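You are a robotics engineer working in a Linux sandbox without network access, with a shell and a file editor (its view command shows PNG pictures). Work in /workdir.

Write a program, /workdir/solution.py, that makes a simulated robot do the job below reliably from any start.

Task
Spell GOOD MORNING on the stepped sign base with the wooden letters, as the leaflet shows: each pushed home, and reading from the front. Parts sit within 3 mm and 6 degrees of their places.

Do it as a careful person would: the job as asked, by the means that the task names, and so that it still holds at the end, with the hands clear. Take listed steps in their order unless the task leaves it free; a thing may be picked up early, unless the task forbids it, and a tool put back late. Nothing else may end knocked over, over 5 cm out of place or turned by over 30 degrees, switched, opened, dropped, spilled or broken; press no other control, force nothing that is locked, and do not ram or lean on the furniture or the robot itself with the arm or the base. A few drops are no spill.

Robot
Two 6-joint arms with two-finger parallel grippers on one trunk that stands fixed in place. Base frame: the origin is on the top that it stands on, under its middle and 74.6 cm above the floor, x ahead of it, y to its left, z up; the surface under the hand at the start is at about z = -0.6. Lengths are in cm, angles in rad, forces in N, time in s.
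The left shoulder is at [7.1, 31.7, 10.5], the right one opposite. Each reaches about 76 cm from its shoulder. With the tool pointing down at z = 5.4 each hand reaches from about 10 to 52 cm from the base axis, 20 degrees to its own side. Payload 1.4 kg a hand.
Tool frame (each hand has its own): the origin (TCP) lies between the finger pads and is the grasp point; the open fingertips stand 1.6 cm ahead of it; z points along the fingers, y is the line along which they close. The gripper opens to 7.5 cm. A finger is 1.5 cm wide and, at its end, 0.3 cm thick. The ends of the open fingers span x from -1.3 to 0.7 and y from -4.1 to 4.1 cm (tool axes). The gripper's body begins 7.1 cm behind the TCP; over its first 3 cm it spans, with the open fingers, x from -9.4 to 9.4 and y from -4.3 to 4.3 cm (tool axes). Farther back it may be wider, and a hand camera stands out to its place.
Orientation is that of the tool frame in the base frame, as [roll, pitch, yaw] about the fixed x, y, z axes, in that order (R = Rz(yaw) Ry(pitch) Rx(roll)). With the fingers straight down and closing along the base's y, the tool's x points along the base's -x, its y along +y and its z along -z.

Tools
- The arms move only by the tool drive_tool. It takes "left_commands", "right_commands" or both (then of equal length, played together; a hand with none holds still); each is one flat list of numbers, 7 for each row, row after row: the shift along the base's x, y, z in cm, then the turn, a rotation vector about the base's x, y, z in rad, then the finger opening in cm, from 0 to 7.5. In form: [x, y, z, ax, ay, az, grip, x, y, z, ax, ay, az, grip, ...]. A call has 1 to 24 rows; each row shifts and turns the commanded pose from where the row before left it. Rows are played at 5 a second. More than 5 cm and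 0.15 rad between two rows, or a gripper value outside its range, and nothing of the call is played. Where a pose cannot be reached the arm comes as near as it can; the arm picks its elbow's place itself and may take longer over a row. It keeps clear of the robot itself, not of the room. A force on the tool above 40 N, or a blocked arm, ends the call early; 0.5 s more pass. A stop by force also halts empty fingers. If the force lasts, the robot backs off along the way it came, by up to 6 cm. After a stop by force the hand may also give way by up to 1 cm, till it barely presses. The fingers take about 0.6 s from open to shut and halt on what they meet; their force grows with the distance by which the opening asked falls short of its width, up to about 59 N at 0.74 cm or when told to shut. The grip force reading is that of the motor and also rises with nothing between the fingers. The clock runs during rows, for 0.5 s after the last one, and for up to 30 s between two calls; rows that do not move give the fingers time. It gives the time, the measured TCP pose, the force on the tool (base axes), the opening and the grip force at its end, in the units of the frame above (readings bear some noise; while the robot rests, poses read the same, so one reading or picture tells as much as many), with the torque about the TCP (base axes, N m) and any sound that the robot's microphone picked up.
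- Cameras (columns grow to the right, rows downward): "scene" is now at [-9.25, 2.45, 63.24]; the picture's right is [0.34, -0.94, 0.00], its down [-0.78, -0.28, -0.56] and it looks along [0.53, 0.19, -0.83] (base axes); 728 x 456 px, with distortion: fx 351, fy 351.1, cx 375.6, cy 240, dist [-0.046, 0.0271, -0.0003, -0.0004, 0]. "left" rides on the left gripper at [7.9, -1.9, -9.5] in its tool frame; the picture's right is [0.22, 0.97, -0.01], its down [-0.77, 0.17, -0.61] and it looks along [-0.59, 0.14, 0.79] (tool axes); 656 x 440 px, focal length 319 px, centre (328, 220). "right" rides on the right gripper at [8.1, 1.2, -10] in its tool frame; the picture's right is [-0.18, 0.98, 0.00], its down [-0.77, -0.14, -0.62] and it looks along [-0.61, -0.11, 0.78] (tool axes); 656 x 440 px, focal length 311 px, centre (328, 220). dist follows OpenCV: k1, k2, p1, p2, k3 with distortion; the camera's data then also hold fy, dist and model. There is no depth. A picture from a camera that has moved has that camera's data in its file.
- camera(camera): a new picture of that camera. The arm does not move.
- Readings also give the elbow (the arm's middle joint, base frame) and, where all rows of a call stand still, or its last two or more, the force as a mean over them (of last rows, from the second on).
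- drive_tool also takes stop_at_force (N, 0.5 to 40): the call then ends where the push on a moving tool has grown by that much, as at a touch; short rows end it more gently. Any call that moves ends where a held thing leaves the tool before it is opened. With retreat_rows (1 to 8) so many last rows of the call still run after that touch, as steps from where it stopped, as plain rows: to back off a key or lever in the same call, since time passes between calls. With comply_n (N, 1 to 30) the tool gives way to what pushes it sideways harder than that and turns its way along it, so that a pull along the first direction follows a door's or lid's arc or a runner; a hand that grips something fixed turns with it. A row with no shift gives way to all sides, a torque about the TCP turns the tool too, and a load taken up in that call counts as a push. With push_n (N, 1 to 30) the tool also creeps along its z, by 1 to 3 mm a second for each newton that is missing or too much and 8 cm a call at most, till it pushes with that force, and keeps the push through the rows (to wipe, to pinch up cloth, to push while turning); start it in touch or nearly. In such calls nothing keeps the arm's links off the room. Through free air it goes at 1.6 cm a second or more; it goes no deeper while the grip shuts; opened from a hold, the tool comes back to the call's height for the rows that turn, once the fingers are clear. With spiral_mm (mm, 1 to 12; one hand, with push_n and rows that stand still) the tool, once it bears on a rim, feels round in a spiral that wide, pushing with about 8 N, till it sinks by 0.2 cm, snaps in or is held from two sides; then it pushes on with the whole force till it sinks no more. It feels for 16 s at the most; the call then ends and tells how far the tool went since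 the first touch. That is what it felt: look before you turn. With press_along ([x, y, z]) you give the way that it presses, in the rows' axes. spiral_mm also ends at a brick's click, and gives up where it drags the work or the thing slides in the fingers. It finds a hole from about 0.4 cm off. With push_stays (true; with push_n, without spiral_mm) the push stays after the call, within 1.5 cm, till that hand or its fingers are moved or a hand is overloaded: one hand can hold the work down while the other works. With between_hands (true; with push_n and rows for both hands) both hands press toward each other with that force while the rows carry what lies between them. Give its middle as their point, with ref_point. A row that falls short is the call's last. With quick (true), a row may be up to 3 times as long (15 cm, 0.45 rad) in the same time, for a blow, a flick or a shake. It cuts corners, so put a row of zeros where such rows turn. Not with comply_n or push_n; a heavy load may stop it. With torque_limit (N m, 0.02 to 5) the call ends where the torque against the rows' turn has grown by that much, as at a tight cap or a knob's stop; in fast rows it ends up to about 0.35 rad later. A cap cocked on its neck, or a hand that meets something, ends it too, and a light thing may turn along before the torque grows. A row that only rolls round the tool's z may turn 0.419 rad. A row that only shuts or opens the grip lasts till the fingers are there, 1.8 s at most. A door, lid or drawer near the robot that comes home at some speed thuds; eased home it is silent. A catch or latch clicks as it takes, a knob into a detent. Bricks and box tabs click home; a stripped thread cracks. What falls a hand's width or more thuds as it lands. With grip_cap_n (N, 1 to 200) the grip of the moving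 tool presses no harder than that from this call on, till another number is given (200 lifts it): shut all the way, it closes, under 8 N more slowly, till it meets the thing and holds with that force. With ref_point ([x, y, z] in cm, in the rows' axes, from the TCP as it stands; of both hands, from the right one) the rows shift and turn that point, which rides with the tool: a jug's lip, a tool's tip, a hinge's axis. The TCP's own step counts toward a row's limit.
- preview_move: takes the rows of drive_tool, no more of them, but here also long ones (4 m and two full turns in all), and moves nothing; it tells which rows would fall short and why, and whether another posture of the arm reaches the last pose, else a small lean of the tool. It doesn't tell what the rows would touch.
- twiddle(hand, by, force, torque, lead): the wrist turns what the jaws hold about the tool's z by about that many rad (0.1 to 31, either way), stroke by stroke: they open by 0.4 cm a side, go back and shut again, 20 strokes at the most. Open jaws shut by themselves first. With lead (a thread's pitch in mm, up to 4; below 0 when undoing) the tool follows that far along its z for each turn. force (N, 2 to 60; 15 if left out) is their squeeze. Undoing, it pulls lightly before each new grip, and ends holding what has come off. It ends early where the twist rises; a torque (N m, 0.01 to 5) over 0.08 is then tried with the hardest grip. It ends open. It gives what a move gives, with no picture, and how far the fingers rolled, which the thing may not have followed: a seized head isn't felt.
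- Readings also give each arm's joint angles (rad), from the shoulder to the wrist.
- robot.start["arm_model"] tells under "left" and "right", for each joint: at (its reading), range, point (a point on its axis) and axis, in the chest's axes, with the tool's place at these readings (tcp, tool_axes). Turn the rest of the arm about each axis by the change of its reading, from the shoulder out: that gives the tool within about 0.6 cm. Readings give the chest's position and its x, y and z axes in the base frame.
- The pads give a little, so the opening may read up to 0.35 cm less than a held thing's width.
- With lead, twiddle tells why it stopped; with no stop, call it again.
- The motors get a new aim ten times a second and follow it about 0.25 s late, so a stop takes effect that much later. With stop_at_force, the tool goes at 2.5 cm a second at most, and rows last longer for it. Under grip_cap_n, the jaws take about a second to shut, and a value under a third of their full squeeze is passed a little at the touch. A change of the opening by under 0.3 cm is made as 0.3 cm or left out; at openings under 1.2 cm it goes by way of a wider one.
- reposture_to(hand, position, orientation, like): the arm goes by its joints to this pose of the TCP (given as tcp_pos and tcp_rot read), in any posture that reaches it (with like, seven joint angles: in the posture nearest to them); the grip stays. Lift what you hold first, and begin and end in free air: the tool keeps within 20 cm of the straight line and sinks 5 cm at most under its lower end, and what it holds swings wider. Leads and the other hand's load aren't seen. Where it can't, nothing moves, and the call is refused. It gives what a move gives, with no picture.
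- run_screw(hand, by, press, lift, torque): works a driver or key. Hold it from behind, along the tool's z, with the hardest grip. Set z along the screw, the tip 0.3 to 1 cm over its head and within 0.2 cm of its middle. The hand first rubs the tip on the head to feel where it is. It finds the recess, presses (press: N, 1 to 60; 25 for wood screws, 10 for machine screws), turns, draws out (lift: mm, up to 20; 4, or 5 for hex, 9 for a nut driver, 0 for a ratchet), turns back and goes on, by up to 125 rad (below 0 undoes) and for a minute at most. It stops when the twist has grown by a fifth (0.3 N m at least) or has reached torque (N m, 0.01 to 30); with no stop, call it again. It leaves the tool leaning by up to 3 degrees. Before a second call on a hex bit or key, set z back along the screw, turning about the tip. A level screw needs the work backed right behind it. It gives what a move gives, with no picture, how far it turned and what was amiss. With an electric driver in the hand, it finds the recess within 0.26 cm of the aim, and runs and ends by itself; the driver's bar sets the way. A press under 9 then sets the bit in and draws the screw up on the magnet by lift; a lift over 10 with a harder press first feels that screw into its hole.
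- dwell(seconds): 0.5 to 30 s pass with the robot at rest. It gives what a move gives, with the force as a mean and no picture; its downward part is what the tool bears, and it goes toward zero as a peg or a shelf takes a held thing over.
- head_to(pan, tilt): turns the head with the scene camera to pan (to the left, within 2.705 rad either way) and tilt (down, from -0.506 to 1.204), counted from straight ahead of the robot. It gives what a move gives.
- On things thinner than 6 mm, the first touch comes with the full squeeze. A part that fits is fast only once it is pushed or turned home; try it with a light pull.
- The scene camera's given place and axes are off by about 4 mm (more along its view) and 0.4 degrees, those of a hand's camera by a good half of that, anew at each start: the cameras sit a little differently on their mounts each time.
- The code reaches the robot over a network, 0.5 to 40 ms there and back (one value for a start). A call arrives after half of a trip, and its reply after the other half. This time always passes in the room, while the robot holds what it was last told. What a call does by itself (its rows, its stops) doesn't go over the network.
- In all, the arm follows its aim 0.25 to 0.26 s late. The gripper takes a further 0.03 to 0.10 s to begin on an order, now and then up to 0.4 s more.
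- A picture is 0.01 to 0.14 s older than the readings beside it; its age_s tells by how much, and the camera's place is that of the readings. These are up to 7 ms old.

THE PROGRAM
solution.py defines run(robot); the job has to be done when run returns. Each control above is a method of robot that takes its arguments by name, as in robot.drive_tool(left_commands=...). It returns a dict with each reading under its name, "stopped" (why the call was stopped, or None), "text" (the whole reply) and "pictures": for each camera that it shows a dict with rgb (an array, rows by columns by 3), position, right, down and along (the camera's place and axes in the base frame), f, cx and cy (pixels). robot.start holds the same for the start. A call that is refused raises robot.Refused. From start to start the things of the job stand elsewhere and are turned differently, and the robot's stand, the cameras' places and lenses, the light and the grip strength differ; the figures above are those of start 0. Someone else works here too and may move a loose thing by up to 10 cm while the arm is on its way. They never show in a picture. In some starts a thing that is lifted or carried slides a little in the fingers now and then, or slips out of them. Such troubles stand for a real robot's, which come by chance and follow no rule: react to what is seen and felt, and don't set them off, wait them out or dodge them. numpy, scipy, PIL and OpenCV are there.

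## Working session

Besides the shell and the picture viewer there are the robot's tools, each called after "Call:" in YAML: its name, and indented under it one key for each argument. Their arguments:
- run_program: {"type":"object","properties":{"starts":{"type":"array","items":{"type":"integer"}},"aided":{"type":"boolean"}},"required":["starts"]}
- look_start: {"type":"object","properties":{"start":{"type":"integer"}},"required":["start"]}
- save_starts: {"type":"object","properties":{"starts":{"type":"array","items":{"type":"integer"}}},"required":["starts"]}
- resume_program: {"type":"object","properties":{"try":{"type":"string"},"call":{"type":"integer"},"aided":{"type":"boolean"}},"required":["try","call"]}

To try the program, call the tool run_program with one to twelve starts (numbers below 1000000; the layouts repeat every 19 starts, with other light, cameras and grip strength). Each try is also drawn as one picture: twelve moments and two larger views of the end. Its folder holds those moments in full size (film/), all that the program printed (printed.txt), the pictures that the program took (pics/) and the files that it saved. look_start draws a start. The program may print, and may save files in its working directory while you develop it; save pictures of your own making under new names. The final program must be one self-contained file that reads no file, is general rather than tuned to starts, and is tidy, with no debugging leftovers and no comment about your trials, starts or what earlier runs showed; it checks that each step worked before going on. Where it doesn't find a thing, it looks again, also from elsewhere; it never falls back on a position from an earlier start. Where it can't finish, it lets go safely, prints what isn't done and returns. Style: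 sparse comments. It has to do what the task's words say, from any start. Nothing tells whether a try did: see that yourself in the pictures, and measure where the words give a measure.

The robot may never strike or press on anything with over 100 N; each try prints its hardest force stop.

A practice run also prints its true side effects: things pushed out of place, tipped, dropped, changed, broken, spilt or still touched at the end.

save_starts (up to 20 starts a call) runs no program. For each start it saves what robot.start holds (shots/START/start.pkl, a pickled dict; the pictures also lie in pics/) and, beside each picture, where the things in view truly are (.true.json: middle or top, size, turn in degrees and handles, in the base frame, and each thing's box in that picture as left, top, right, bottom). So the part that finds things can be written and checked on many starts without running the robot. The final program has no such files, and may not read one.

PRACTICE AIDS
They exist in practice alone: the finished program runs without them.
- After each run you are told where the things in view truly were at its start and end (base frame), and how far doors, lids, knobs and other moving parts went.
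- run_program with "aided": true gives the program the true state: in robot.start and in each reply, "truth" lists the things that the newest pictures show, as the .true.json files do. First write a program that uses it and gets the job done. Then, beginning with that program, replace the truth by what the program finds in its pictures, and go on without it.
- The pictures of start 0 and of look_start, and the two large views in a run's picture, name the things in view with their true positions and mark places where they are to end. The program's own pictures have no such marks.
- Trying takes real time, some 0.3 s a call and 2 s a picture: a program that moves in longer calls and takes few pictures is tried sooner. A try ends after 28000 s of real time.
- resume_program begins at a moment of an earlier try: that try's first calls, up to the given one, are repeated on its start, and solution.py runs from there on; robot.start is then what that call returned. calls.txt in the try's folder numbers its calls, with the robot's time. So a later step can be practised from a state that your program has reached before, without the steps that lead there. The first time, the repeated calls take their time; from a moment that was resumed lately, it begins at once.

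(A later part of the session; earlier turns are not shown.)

```bash
cd /workdir && ls dev runs && cat dev/p1_geom.py dev/p2_shapes.py
```

```text
dev:
base0.py
e1.py
e2.py
e3.py
hooks.py
ld.py
m1.py
m2.py
m3.py
m4.py
m5.py
p1_geom.py
p2_shapes.py
p3_vision.py
p4_arm.py
p5_survey.py
sol.py
v0.py

runs:
002_start0
004_start0
005_start20
005_start21
005_start22
005_start23
005_start24
005_start25
005_start26
005_start27
005_start28
006_start28
006_start29
006_start30
006_start31
006_start32
006_start33
006_start34
006_start35
006_start36
006_start37
"""Spells GOOD MORNING on the stepped sign base.

Lengths are in cm. A letter's frame lies in the middle of the underside of its foot, a slot's in the middle of its
mouth: x along the reading direction, y to the back, z up. A letter is home when the two frames coincide.
"""
import itertools

import cv2
import numpy as np
from scipy.optimize import linear_sum_assignment
from scipy.spatial import ConvexHull
from scipy.spatial.transform import Rotation


# ---------------------------------------------------------------- poses

def rot(v):
    return cv2.Rodrigues(np.asarray(v, float))[0]


def rotvec(R):
    return Rotation.from_matrix(R).as_rotvec()


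def pose(R=np.eye(3), p=(0, 0, 0)):
    T = np.eye(4)
    T[:3, :3], T[:3, 3] = R, p
    return T


def shift(x=0.0, y=0.0, z=0.0):
    return pose(p=(x, y, z))


def turn(x=0.0, y=0.0, z=0.0):
    return pose(rot((x, y, z)))


def step(v):
    return pose(rot(v[3:]), v[:3])


def unstep(T):
    return np.r_[T[:3, 3], rotvec(T[:3, :3])]


def inv(T):
    return pose(T[:3, :3].T, -T[:3, :3].T @ T[:3, 3])


def apply(T, points):
    return np.asarray(points, float) @ T[:3, :3].T + T[:3, 3]


def unit(v):
    return v / np.maximum(np.linalg.norm(v, axis=-1, keepdims=True), 1e-9)


def apart(A, B):
    """Distance and angle between two poses."""
    d = unstep(inv(A) @ B)
    return np.linalg.norm(d[:3]), np.linalg.norm(d[3:])


def yaw_of(T):
    return np.arctan2(T[1, 0], T[0, 0])


FLIP = turn(z=np.pi)


# ---------------------------------------------------------------- shapes (at scale 1)

def box(x0, x1, y0, y1):
    return [(x0, y0), (x1, y0), (x1, y1), (x0, y1)]


def arc(cx, cy, rx, ry, a0, a1, n):
    return [(cx + rx * np.cos(a), cy + ry * np.sin(a)) for a in np.radians(np.linspace(a0, a1, n + 1))]


THICK, HEIGHT, WIDTH, TENON = 1.4, 5.4, 4.4, 1.4
LEAFLET_RIDGE = 4.5
SIGN_SLOTS = [((i - 1.5) * 5.2, 3.2, 7.0) for i in range(4)] + [((i - 3) * 5.2, -2.2, 2.6) for i in range(7)]
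BLOCK_SLOTS = [(x, y, 2.0) for y in (8.5, 0.0, -8.5) for x in (-5.8, 0.0, 5.8)]
FOOT = [(-2.19, 0.4), (-2.19, 0.03), (2.19, 0.03), (2.19, 0.4)]
GLYPHS = {
    'A': [FOOT + [(1.98, 0.4), (0.6, 5.4), (-0.6, 5.4), (-1.98, 0.4)],
          [(-1.08, 0.4), (-0.79, 1.5), (0.79, 1.5), (1.08, 0.4)], [(-0.54, 2.35), (0, 4.4), (0.54, 2.35)]],
    'D': [FOOT + arc(-0.4, 2.9, 2.19, 2.5, -90, 90, 10) + [(-1.78, 5.4), (-1.78, 0.4)],
          arc(-0.4, 2.9, 1.31, 1.65, 90, -90, 10) + [(-0.92, 1.25), (-0.92, 4.55)]],
    'E': [FOOT + [(1.61, 0.4), (1.61, 1.27), (-0.74, 1.27), (-0.74, 2.47), (1.1, 2.47), (1.1, 3.33), (-0.74, 3.33),
                  (-0.74, 4.53), (1.61, 4.53), (1.61, 5.4), (-1.61, 5.4), (-1.61, 0.4)]],
    'G': [FOOT + [(0.1, 0.4), (0.65, 0.56), (1.12, 0.89), (1.51, 1.4), (2.02, 2.94), (0.19, 2.94), (0.19, 2.08)]
          + arc(0, 2.9, 1.07, 1.63, 330, 52, 14) + arc(0, 2.9, 1.95, 2.5, 51, 266, 11)],
    'I': [FOOT + [(0.99, 0.4), (0.99, 1.28), (0.44, 1.28), (0.44, 4.52), (0.99, 4.52), (0.99, 5.4),
                  (-0.99, 5.4), (-0.99, 4.52), (-0.44, 4.52), (-0.44, 1.28), (-0.99, 1.28), (-0.99, 0.4)]],
    'M': [[(-2.17, 0.03), (2.17, 0.03), (2.16, 5.4), (1.2, 5.4), (0, 3.0), (-1.2, 5.4), (-2.16, 5.4)],
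          [(-1.29, 0.4), (-1.29, 3.65), (-0.18, 1.34), (0.18, 1.34), (1.29, 3.65), (1.29, 0.4)]],
    'N': [FOOT + [(1.83, 0.4), (1.83, 5.4), (0.96, 5.4), (0.96, 2.08), (-0.96, 5.4), (-1.83, 5.4), (-1.83, 0.4)],
          [(-0.96, 0.4), (-0.96, 3.72), (0.96, 0.4)]],
    'O': [FOOT + [(0.1, 0.4)] + arc(0, 2.9, 1.95, 2.5, -72, 252, 18) + [(-0.1, 0.4)],
          arc(0, 2.9, 1.06, 1.63, 270, -72, 19)],
    'R': [FOOT + [(1.42, 0.4), (1.76, 0.63)] + arc(0.2, 3.92, 1.48, 1.48, -67.5, 90, 7) + [(-1.72, 5.4), (-1.72, 0.4)],
          arc(0.2, 3.92, 0.6, 0.62, 90, -90, 6) + [(-0.86, 3.3), (-0.86, 4.54)],
          [(-0.86, 0.4), (-0.86, 2.42), (-0.22, 2.42), (0.93, 0.4)]],
    'V': [FOOT + [(0.6, 0.4), (1.98, 5.4), (1.08, 5.4), (0, 1.45), (-1.08, 5.4), (-1.98, 5.4), (-0.6, 0.4)]],
}
SYMMETRIC = 'AIMOV'
SHAPES = [(name, flipped) for name in GLYPHS for flipped in range(1 if name in SYMMETRIC else 2)] + [(None, 0)]
EMPTY = len(SHAPES) - 1


class Solid:
    """Faces to draw, and points along the edges to fit (place, direction, the normals of both faces, sharpness)."""

    def __init__(self, scale=1.0):
        self.scale, self.faces, self.edges = scale, [], np.zeros((0, 13))

    def face(self, rings, normal):
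        self.faces.append(([np.array(r, float) * self.scale for r in rings], normal))

    def edge(self, a, b, n1, n2, spacing):
        n = max(1, round(np.linalg.norm(b - a) / spacing) - 1)
        points = (a + np.outer(np.arange(1, n + 1) / (n + 1), b - a)) * self.scale
        rest = np.tile(np.r_[unit(b - a), n1, n2, n1 @ n2 < 0.7], (n, 1))
        self.edges = np.vstack([self.edges, np.hstack([points, rest])])

    def prism(self, rings, lo, hi, R=np.eye(3), spacing=0.3, fit=('top', 'side')):
        """Extrudes an outline (counter-clockwise) with its holes (clockwise) along the third axis of R."""
        up = R[:, 2]
        low, high = ([np.c_[r, np.full(len(r), z)] @ R.T for r in rings] for z in (lo, hi))
        self.face(high, up)
        self.face(low, -up)
        for k, (a, b) in enumerate(zip(low, high)):
            normals = unit(np.cross(np.roll(a, -1, 0) - a, up))
            for i, normal in enumerate(normals):
                j = (i + 1) % len(a)
                self.face([[a[i], a[j], b[j], b[i]]], normal)
                if 'top' in fit:
                    self.edge(b[i], b[j], normal, up, spacing if k == 0 else min(spacing, 0.25))
                if 'bottom' in fit:
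                    self.edge(a[i], a[j], normal, -up, spacing)
                if 'side' in fit and (k == 0 or 'bottom' in fit):
                    self.edge(a[i], b[i], normal, normals[i - 1], spacing)
        return self


def pockets(slots, w, d):
    return [box(x - w, x + w, y - d, y + d)[::-1] for x, y, _ in slots]


def sign_solid(scale):
    solid = Solid(scale).prism([box(-19.5, 19.5, -4.7, 5.0)], 0, 1.0, fit=())
    solid.prism([box(-19.2, 19.2, -4.3, 5.0)] + pockets(SIGN_SLOTS[4:], 1.12, 0.47), 1.2, 2.6, spacing=0.5)
    return solid.prism([box(-11.5, 11.5, 1.4, 5.0)] + pockets(SIGN_SLOTS[:4], 1.12, 0.47), 2.6, 7.0, spacing=0.5)


def block_solid(scale):
    solid = Solid(scale).prism([box(-8.8, 8.8, -11, 11)], 0, 0.5, fit=())
    return solid.prism([box(-8.8, 8.8, -11, 11)] + pockets(BLOCK_SLOTS, 1.25, 0.6), 0.5, 2.0, spacing=0.5)


def letter_solid(name, scale):
    upright = rot((np.pi / 2, 0, 0))
    solid = Solid(scale).prism(GLYPHS[name], -THICK / 2, THICK / 2, upright, 0.22, ('top', 'bottom', 'side'))
    return solid.prism([box(-1.1, 1.1, -0.45, 0.45)], 0.1 - TENON, 0, spacing=0.25, fit=('side',))


def leaflet_solid():
    side_on = np.array([[0, 0, 1], [1, 0, 0], [0, 1, 0]], float)
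    solid = Solid().prism([[(-9.6, 0), (9.6, 0), (LEAFLET_RIDGE, 26.5)]], -21, 21, side_on, fit=())
    corners = np.array([(-21, -9.6, 0), (21, -9.6, 0), (21, LEAFLET_RIDGE, 26.5), (-21, LEAFLET_RIDGE, 26.5)])
    for a, b in zip(corners, np.roll(corners, 1, 0)):
        solid.edge(a, b, np.array([0, -1.0, 0]), np.array([0, 0, 1.0]), 1.0)
    return solid


def hull_solid(points):
    solid, hull = Solid(), ConvexHull(points)
    for corners, plane in zip(hull.simplices, hull.equations):
        solid.face([hull.points[corners]], plane[:3])
    return solid


def finger_cover(opening):
    """A little more than the two fingers, in the tool frame: what they hide from the hand's camera."""
    corners = np.array([(0.6, 0, 1.7), (0.7, 0.35, 1.7), (-0.8, 0, 1.7), (-0.8, 0.35, 1.7),
                        (1.2, 0, -6), (1.3, 2.3, -6), (-7.5, 0, -6), (-7.5, 2.3, -6)])
    solid = Solid()
    for side in (1, -1):
        solid.faces += hull_solid((corners + (0, opening / 2 + 0.05, 0)) * (1, side, 1)).faces
    return solid.prism([box(-9.4, 1.3, -opening / 2 - 2.6, opening / 2 + 2.6)], -9, -5.6, fit=())


def finger_edges(opening):
    outlines = [[(1.03, 0, -4.8), (0.4, 0, 1.6), (0.54, 0.23, 1.6), (0.77, 0.59, -1.43), (1.05, 1.71, -4.8)],
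                [(-0.61, 0, 1.6), (-1.81, 0, 0.23), (-4.02, 0, -3.1)]]
    solid = Solid()
    for side, outline in itertools.product((1, -1), outlines):
        points = (np.array(outline) + (0, opening / 2, 0)) * (1, side, 1)
            solid.edge(a, b, np.array([1.0, 0, 0]), np.array([0, 0, -1.0]), 0.15)
    return solid
```

```bash
cd /workdir && cat dev/p3_vision.py dev/p4_arm.py
```

```text
# ---------------------------------------------------------------- fitting shapes to pictures

class Item:
    """A solid at a pose. `give` is how far it may be off along and about the axes of `pivot`, a frame in its own."""

    def __init__(self, solid, T, give=np.zeros(6), pivot=np.eye(4), rides=False):
        self.solid, self.T, self.give, self.pivot = solid, T, np.array(give, float), pivot
        self.rides = rides  # fixed to the camera; T is then in the camera's frame
        self.off, self.seen, self.match = np.zeros(6), 0, 0.0

    def in_camera(self, camera):
        return self.T if self.rides else inv(camera) @ self.T


class View:
    """One picture without distortion, with its gradients and its tint (teal above zero, wood below)."""

    def __init__(self, picture):
        rgb = np.ascontiguousarray(picture['rgb'], np.uint8)
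        self.f, self.centre = float(picture['f']), np.array([picture['cx'], picture['cy']]) - 0.5
        self.size = np.array(rgb.shape[1::-1])
        if picture.get('dist') is not None:
            K, ideal = (np.array([[self.f, 0, self.centre[0]], [0, fy, self.centre[1]], [0, 0, 1]])
                        for fy in (picture.get('fy', self.f), self.f))
            maps = cv2.initUndistortRectifyMap(K, np.array(picture['dist'], float), None, ideal,
                                               rgb.shape[1::-1], cv2.CV_32FC1)
            rgb = cv2.remap(rgb, *maps, cv2.INTER_CUBIC, borderMode=cv2.BORDER_REPLICATE)
        axes = np.array([picture['right'], picture['down'], picture['along']], float).T
        self.camera = pose(Rotation.from_matrix(axes).as_matrix(), picture['position'])
        self.rgb = rgb
        smooth = cv2.GaussianBlur(rgb.astype(np.float32), (0, 0), 0.7)
        level = np.sqrt((cv2.GaussianBlur(smooth, (0, 0), 5).mean(2, keepdims=True) + 15) / 100)
        self.gx, self.gy = (cv2.Sobel(smooth, -1, a, 1 - a) / (8 * level) for a in (1, 0))
        tint = np.log((smooth[..., 1] + smooth[..., 2]) / 2 + 12) - np.log(smooth[..., 0] + 12)
        self.tint = tint - np.median(np.append(tint[(np.abs(tint) < 0.2) & (smooth.max(2) < 245)], 0))
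        self.light = smooth.mean(2)
        self.teal = np.clip((self.tint - 0.1) / 0.15, 0, 1).astype(np.float32)
        self.wood = np.clip((-self.tint - 0.12) / 0.2, 0, 1).astype(np.float32)

    def project(self, points):
        return self.f * points[..., :2] / np.maximum(points[..., 2:], 0.3) + self.centre

    def inside(self, uv, margin=3):
        return ((uv > margin) & (uv < self.size - 1 - margin)).all(-1)

    def sample(self, image, uv):
        at = np.clip(np.rint(uv), 0, self.size - 1).astype(int)
        return image[at[..., 1], at[..., 0]]

    def draw(self, items, camera):
        """Inverse depth and item number at each pixel."""
        near, label = np.zeros(self.size[::-1], np.float32), np.full(self.size[::-1], -1, np.int16)
        for number, item in enumerate(items):
            T = item.in_camera(camera)
            eye = inv(T)[:3, 3]
            for rings, normal in item.solid.faces:
                offset = normal @ (rings[0][0] - eye)
                if offset > -1e-3:
                    continue
                outlines = [self.project(r) for r in (clip_near(apply(T, r)) for r in rings) if len(r)]
                if not outlines:
                    continue
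                lo = np.maximum(outlines[0].min(0), 0).astype(int)
                hi = np.minimum(outlines[0].max(0) + 2, self.size).astype(int)
                if (hi <= lo).any():
                    continue
                mask = np.zeros((hi - lo)[::-1], np.uint8)
                cv2.fillPoly(mask, [np.rint((o - lo) * 16).astype(np.int32) for o in outlines], 1, shift=4)
                n = T[:3, :3] @ normal / offset
                u, v = ((np.arange(lo[a], hi[a]) - self.centre[a]) / self.f for a in (0, 1))
                nearest = 1 / max(apply(T, rings[0])[:, 2].min(), 1.0)
                depth = np.minimum(n[0] * u + n[1] * v[:, None] + n[2], nearest)
                window = np.s_[lo[1]:hi[1], lo[0]:hi[0]]
                front = (mask > 0) & (depth > near[window])
                near[window][front], label[window][front] = depth[front], number
        return near, label

    def visible_edges(self, items, camera):
        near = cv2.erode(self.draw(items, camera)[0], np.ones((3, 3), np.uint8))
        found = []
        for item in items:
            T, edges = item.in_camera(camera), item.solid.edges
            sight = unit(inv(T)[:3, 3] - edges[:, :3])
            a, b = (sight * edges[:, 6:9]).sum(1), (sight * edges[:, 9:12]).sum(1)
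            points = apply(T, edges[:, :3])
            uv = self.project(points)
            shown = np.where(edges[:, 12] > 0, np.maximum(a, b) > 0.08, a * b < 0)
            shown &= (points[:, 2] > 2) & self.inside(uv) & (self.sample(near, uv) * (points[:, 2] - 0.3) < 1)
            found.append(edges[shown, :6])
        return found

    def edge_pixels(self, T, edges):
        points = apply(T, edges[:, :3])
        uv = self.project(points)
        along = unit(self.project(points + 0.01 * edges[:, 3:] @ T[:3, :3].T) - uv)
        return points, uv, along[:, ::-1] * (1, -1)

    def nearest_edges(self, uv, normals, reach):
        """How far along each normal the likeliest edge in the picture lies, and how clear it is."""
        steps = np.arange(-reach - 0.5, reach + 0.6, 0.5)
        where = (uv[:, None] + steps[:, None] * normals[:, None]).astype(np.float32)
        gx, gy = (cv2.remap(g, where, None, cv2.INTER_CUBIC) for g in (self.gx, self.gy))
        nx, ny = normals[:, 0, None, None], normals[:, 1, None, None]
        across, along = np.linalg.norm(gx * nx + gy * ny, axis=2), np.linalg.norm(gx * ny - gy * nx, axis=2)
        mid = across[:, 1:-1]
        peak = (mid >= across[:, :-2]) & (mid > across[:, 2:]) & (mid > 2 * along[:, 1:-1]) & (mid > 3)
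        score = peak * np.sqrt(mid) * np.exp(-(steps[1:-1] / reach) ** 2)
        rows, i = np.arange(len(uv)), score.argmax(1) + 1
        a, b, c = across[rows, i - 1], across[rows, i], across[rows, i + 1]
        return steps[i] + 0.25 * (a - c) / np.minimum(a - 2 * b + c, -1e-6), peak.any(1) * b * b / (b * b + 36)

    def refine(self, items, camera, give, reaches, expected=None):
        """Moves the camera and the items till their edges lie on those in the picture; returns the camera.

        `give` maps six unit errors to a step of the camera, in its own axes, away from the pose `expected`.
        """
        expected = camera if expected is None else expected
        solve_give = np.linalg.pinv(give)
        for number, reach in enumerate(reaches):
            if number in (0, len(reaches) // 2):
                edges = self.visible_edges(items, camera)
            H = np.eye(6 + 6 * len(items))
            g = -np.concatenate([solve_give @ unstep(inv(expected) @ camera)] + [item.off for item in items])
            for k, (item, own) in enumerate(zip(items, edges)):
                item.seen, item.match = len(own), 0.0
                if not len(own):
                    continue
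                T = item.in_camera(camera)
                points, uv, normals = self.edge_pixels(T, own)
                error, clear = self.nearest_edges(uv, normals, reach)
                item.match = np.mean(np.minimum(2 * clear, 1) * np.exp(-(error / 1.2) ** 2))
                slope = np.c_[normals, -(normals * points[:, :2]).sum(1) / points[:, 2]] * self.f / points[:, 2:]
                frame = T @ item.pivot
                own_slope, own_points = slope @ frame[:3, :3], apply(inv(frame), points)
                J = np.c_[-np.c_[slope, np.cross(points, slope)] @ give * (not item.rides),
                          np.c_[own_slope, np.cross(own_points, own_slope)] * item.give]
                weight = clear / (1 + (error / (0.3 * reach)) ** 2) / (0.4 * reach) ** 2
                at = np.r_[0:6, 6 + 6 * k:12 + 6 * k]
                H[np.ix_(at, at)] += J.T @ (J * weight[:, None])
                g[at] += J.T @ (weight * error)
            change = np.linalg.solve(H, g).reshape(-1, 6)
            camera = camera @ step(give @ change[0])
            for item, d in zip(items, change[1:]):
                item.off = item.off + d
                item.T = item.T @ item.pivot @ step(d * item.give) @ inv(item.pivot)
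        return camera

    def edge_maps(self, spread):
        """Edge strength in each of eight directions, at half size and widened by `spread` pixels."""
        maps = []
        for angle in np.arange(8) * np.pi / 8:
            c, s = float(np.cos(angle)), float(np.sin(angle))
            strength = np.linalg.norm(self.gx * c + self.gy * s, axis=2)
            strength -= 1.5 * np.linalg.norm(self.gx * s - self.gy * c, axis=2)
            strength = cv2.dilate(np.clip((strength - 3) / 12, 0, 1), np.ones((spread, spread), np.uint8))
            maps.append(cv2.GaussianBlur(strength, (0, 0), spread / 3)[::2, ::2])
        return maps

    def rough_cameras(self, items, camera, span, count):
        """Camera poses, up to `span` pixels off, at which the items' edges best cover those in the picture."""
        fixed = [self.edge_pixels(item.in_camera(camera), own)
                 for item, own in zip(items, self.visible_edges(items, camera)) if len(own) and not item.rides]
        if not fixed:
            return []
        points, _, normals = (np.vstack(part) for part in zip(*fixed))
        points, normals = (a[::len(a) // 350 + 1] for a in (points, normals))
        middle, half = points.mean(0), span // 2
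        maps = [np.pad(m, half + 1) for m in self.edge_maps(5)]
        found = []
        for roll, closer in itertools.product((-0.1, -0.05, 0, 0.05, 0.1), (-1.2, 0, 1.2)):
            move = step(np.r_[unit(middle) * closer, unit(middle) * roll])
            uv = self.project(apply(move, points))
            bins = np.rint((np.arctan2(normals[:, 1], normals[:, 0]) + roll) * 8 / np.pi).astype(int) % 8
            total, keep = np.zeros((2 * half + 1,) * 2, np.float32), self.inside(uv, 0)
            for (u, v), b in zip(np.rint(uv[keep] / 2).astype(int), bins[keep]):
                total += maps[b][v + 1:v + 2 * half + 2, u + 1:u + 2 * half + 2]
            for _ in range(2):
                _, score, _, best = cv2.minMaxLoc(total)
                cv2.circle(total, best, 5, 0, -1)
                offset = 2 * (np.array(best) - half)
                ray = unit(np.r_[middle[:2] / middle[2] + offset / self.f, 1])
                found.append((score, offset, camera @ inv(turn(*np.cross(unit(middle), ray)) @ move)))
        chosen = []
        for _, offset, guess in sorted(found, key=lambda f: -f[0]):
            if sum(np.linalg.norm(offset - other) < 8 for other, _ in chosen) < 2:
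                chosen.append((offset, guess))
        return [guess for _, guess in chosen[:count]]

    def locate(self, items, camera, give, good=0.72, span=60):
        """Like refine, but searches widely where the expected pose does not fit; returns camera and match."""
        begin, best = [item.T for item in items], None

        def guesses():
            yield camera
            yield from self.rough_cameras(items, camera, span, 4)

        for guess in guesses():
            fitted = self.refine(items, guess, give, (10, 8, 6, 4, 3, 2, 2, 1.5), camera)
            fixed = [item for item in items if not item.rides]
            match = sum(item.match * item.seen for item in fixed) / (sum(item.seen for item in fixed) + 5)
            if best is None or match > best[0]:
                best = match, fitted, [(item.T, item.off, item.seen, item.match) for item in items]
            for item, T in zip(items, begin):
                item.T, item.off = T, np.zeros(6)
            if match > good:
                break
        for item, state in zip(items, best[2]):
            item.T, item.off, item.seen, item.match = state
        return best[1], best[0]


def clip_near(ring, near=1.0):
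    if ring[:, 2].min() > near:
        return ring
    kept = []
    for a, b in zip(ring, np.roll(ring, -1, 0)):
        if a[2] > near:
            kept.append(a)
        if (a[2] > near) != (b[2] > near):
            kept.append(a + (b - a) * (near - a[2]) / (b[2] - a[2]))
    return np.array(kept)


# ---------------------------------------------------------------- arms

JOINTS = [0, 1, 3, 4, 5, 6]
FOLDED = np.array([0.0, -0.15, 1.6, 1.35, np.pi / 2, 0.0])
PARKED = np.array([-2.0, 0.45, 0.95, 1.45, np.pi / 2, 0.0])


class Trouble(Exception):
    """A step did not work out."""


def spin(axis, angles):
    K = np.cross(np.eye(3), axis)
    return np.eye(3) + np.sin(angles)[:, None, None] * K + (1 - np.cos(angles))[:, None, None] * (K @ K)


def angle_about(axis, a, b):
    return np.arctan2(np.cross(a, b) @ axis, (a * b).sum(-1) - (a @ axis) * (b @ axis))


class Chain:
    """Kinematics of one arm, for many postures at once."""

    def __init__(self, start, side):
        model = start['arm_model'][side]
        chest = pose(np.array(start['chest axes'], float).T, start['chest position'])
        self.at, self.range = np.array(model['at'])[JOINTS], np.array(model['range'])[JOINTS]
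        self.points = apply(chest, np.array(model['point'])[JOINTS])
        self.axes = unit(np.array(model['axis'])[JOINTS] @ chest[:3, :3].T)
        self.tool = chest @ pose(Rotation.from_matrix(np.array(model['tool_axes']).T).as_matrix(), model['tcp'])
        self.wrist = self.points[5] + self.axes[5] * ((self.points[4] - self.points[5]) @ self.axes[5])

    def links(self, q):
        """Tool poses, and each joint's point and axis."""
        q = np.atleast_2d(q)
        R, p = np.tile(np.eye(3), (len(q), 1, 1)), np.zeros((len(q), 3))
        points, axes = [], []
        for point, axis, angles in zip(self.points, self.axes, (q - self.at).T):
            points.append(R @ point + p)
            axes.append(R @ axis)
            R = R @ spin(axis, angles)
            p = points[-1] - R @ point
        T = np.tile(np.eye(4), (len(q), 1, 1))
        T[:, :3, :3], T[:, :3, 3] = R, p
        return T @ self.tool, np.stack(points, 1), np.stack(axes, 1)

    def forward(self, q):
        return self.links(q)[0][0]

    def inverse(self, T):
        """Postures for tool poses, and the angle each has to spare at its limits (below 0: out of reach)."""
        T = np.reshape(T, (-1, 4, 4)) @ inv(self.tool)
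        base, shoulder, elbow, knuckle = self.points[:4]
        up, pitch, _, _, side, roll = self.axes
        wrist = T[:, :3, :3] @ self.wrist + T[:, :3, 3]
        d = np.zeros((len(T), 6))
        d[:, 0] = angle_about(up, self.wrist - base, wrist - base)
        back = spin(up, -d[:, 0])
        R, wrist = back @ T[:, :3, :3], np.einsum('nij,nj->ni', back, wrist - base) + base
        total = angle_about(pitch, roll, R @ roll)
        R = spin(pitch, -total) @ R
        d[:, 4] = angle_about(side, roll, R @ roll)
        d[:, 5] = angle_about(roll, side, spin(side, -d[:, 4]) @ R @ side)
        goal = wrist + spin(pitch, total) @ (knuckle - self.wrist) - shoulder
        upper, fore = elbow - shoulder, knuckle - elbow
        cosine = ((goal ** 2).sum(1) - upper @ upper - fore @ fore) / (2 * np.linalg.norm(upper) * np.linalg.norm(fore))
        bend = np.arccos(np.clip(cosine, -1, 1))
        d[:, 2] = bend - angle_about(pitch, upper, fore)
        d[:, 1] = angle_about(pitch, upper + spin(pitch, d[:, 2]) @ fore, goal)
        d[:, 3] = total - d[:, 1] - d[:, 2]
        middle = self.range.mean(1)
        q = (self.at + d - middle + np.pi) % (2 * np.pi) - np.pi + middle
        spare = np.minimum(q - self.range[:, 0], self.range[:, 1] - q).min(1)
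        return q, np.minimum(spare, (bend - 0.3) / 2 - np.maximum(cosine - 1, 0))


class Arm:
    """One arm. It learns from its camera how far the tool truly lies from where the motors read it."""

    SPREAD = np.r_[0.015, 0.015, 0.015, 0.03, 0.03, 0.03, 0.01, 0.01, 0.015, 0.015, [0.4] * 3, [0.007] * 3]
    NOISE = np.r_[[0.15] * 3, [0.007] * 3]

    def __init__(self, robot, side):
        self.robot, self.side, self.chain = robot, side, Chain(robot.start, side)
        self.take(robot.start)
        self.command, self.grip = self.read.copy(), 7.5
        self.mount = inv(self.read) @ View(robot.start['pictures'][side]).camera
        self.sights, self.bias, self.rest = [], np.zeros(len(self.SPREAD)), np.zeros(6)
        self.letter, self.hold = None, None  # the letter in the hand and its pose in the tool frame

    def take(self, reply):
        def get(name):
            return np.array(reply[f'{self.side}_{name}'], float)

        self.read = pose(Rotation.from_euler('xyz', get('tcp_rot')).as_matrix(), get('tcp_pos'))
        self.q, self.opening, self.force = get('joint angles')[JOINTS], float(get('opening')), get('wrist_force')

    def error_terms(self, q):
        """How the tool shifts and turns with joint offsets, sag under weight, and an offset of the whole arm."""
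        tool, points, axes = (a[0] for a in self.chain.links(q))
        joints = np.r_[np.cross(axes, tool[:3, 3] - points).T, axes.T]
        levers = -np.cross(axes, apply(tool, (-3.5, 0, -10)) - points)[:, 2]
        whole = np.eye(6)
        whole[:3, 3:] = np.cross(np.eye(3), tool[:3, 3] - (30, 0, 0)).T
        return np.c_[joints, joints[:, 1:5] * levers[1:5] / (30, 25, 12, 6), whole]

    def learn(self, tool):
        """Notes that the tool now truly stands at `tool`."""
        error = np.r_[tool[:3, 3] - self.read[:3, 3], rotvec(tool[:3, :3] @ self.read[:3, :3].T)]
        self.sights.append((self.q, self.error_terms(self.q), error))
        postures = np.array([q for q, _, _ in self.sights])
        H, g = np.diag(self.SPREAD ** -2), np.zeros(len(self.SPREAD))
        for q, terms, seen in self.sights:
            weight = self.NOISE ** -2 / (np.abs(postures - q).max(1) < 0.3).sum()
            H += terms.T @ (terms * weight[:, None])
            g += terms.T @ (weight * seen)
        self.bias = np.linalg.solve(H, g)
        self.rest = error - self.sights[-1][1] @ self.bias

    def error(self, q):
        fade = np.exp(-np.sum((q - self.sights[-1][0]) ** 2) / 0.8) if self.sights else 0
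        return self.error_terms(q) @ self.bias + fade * self.rest

    @property
    def tool(self):
        error = self.error(self.q)
        return pose(rot(error[3:]) @ self.read[:3, :3], self.read[:3, 3] + error[:3])

    def reading_for(self, tool):
        read = tool
        for _ in range(3):
            error = self.error(self.chain.inverse(read)[0][0])
            read = pose(rot(-error[3:]) @ tool[:3, :3], tool[:3, 3] - error[:3])
        return read

    def play(self, poses, **options):
        """Commands the poses, one a row; returns why the robot stopped, if it did."""
        for first in range(0, len(poses), 24):
            rows, last = [], self.command
            for T in poses[first:first + 24]:
                rows += [*(T[:3, 3] - last[:3, 3]), *rotvec(T[:3, :3] @ last[:3, :3].T), self.grip]
                last = T
            reply = self.robot.drive_tool(**{f'{self.side}_commands': [float(v) for v in rows]}, **options)
            self.take(reply)
            self.command = self.read.copy() if reply['stopped'] else last.copy()
            if reply['stopped']:
                return reply['stopped']
        return None

    def line(self, goal, stride=1.5, **options):
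        d, w = goal[:3, 3] - self.command[:3, 3], rotvec(goal[:3, :3] @ self.command[:3, :3].T)
        rows = int(max(np.linalg.norm(d) / stride, np.linalg.norm(w) / 0.08)) + 1
        return self.play([pose(rot(w * t) @ self.command[:3, :3], self.command[:3, 3] + d * t)
                          for t in np.arange(1, rows + 1) / rows], **options)

    def follow(self, postures):
        """Goes through the postures in straight joint moves, slowly at both ends."""
        ends = np.vstack([self.chain.inverse(self.command)[0], postures])
        fine = np.vstack([np.linspace(a, b, int(np.abs(b - a).max() / 0.004) + 2) for a, b in zip(ends, ends[1:])])
        poses = self.chain.links(fine)[0]
        turns = Rotation.from_matrix(poses[1:, :3, :3] @ poses[:-1, :3, :3].transpose(0, 2, 1)).magnitude()
        way = np.r_[0, np.cumsum(np.maximum(np.linalg.norm(np.diff(poses[:, :3, 3], axis=0), axis=1) / 3.5,
                                            np.maximum(turns, np.abs(np.diff(fine, axis=0)).max(1)) / 0.125))]
        marks = [0.0]
        while marks[-1] < way[-1]:
            marks.append(marks[-1] + min(1.0, 0.3 + 0.2 * marks[-1], 0.25 + 0.2 * (way[-1] - marks[-1])))
        return self.play(poses[np.minimum(np.searchsorted(way, marks[1:]), len(way) - 1)])

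    def move(self, tool, within=None, stride=1.5):
        """Brings the tool straight to a true pose; with `within`, works off what the soft joints leave."""
        goal = self.reading_for(tool)
        if within and apart(goal, self.read)[0] < 0.6:
            stopped = None
        else:
            stopped = self.line(goal, stride)
        for _ in range(5 if within else 0):
            d, w = goal[:3, 3] - self.read[:3, 3], rotvec(goal[:3, :3] @ self.read[:3, :3].T)
            tip = d + np.cross(w, (0, 0, -5.0 if self.letter else 0))
            if stopped or (np.linalg.norm(tip * (1, 1, 0.4)) < within and np.linalg.norm(w) < 0.012):
                break
            aim = pose(rot(0.8 * w) @ self.command[:3, :3], self.command[:3, 3] + 0.8 * d)
            if apart(aim, goal)[0] > 1.0:
                break
            stopped = self.line(aim)
        if stopped:
            raise Trouble(f'the {self.side} arm was stopped: {stopped}')

        self.grip = opening
        self.play([self.command] * 2)

    def view(self):
        return View(self.robot.camera(camera=self.side)['pictures'][self.side])

    def cover(self):
        return Item(finger_cover(self.opening), inv(self.mount), rides=True)

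    def calibrate(self):
        """Finds the camera's true seat from where it sees the open fingers."""
        view, fits = self.view(), []
        for x, y in itertools.product((0, -0.3, 0.3), repeat=2):
            fingers = Item(finger_edges(self.opening), np.eye(4))
            mount = view.refine([fingers], self.mount @ shift(x, y), np.diag([0.2, 0.2, 0.3, 0.002, 0.002, 0.002]),
                                (10, 8, 6, 4, 3, 2, 2), self.mount)
            fits.append((fingers.match, mount))
        match, mount = max(fits, key=lambda fit: fit[0])
        if match > 0.5:
            self.mount = mount
        return match > 0.5
```

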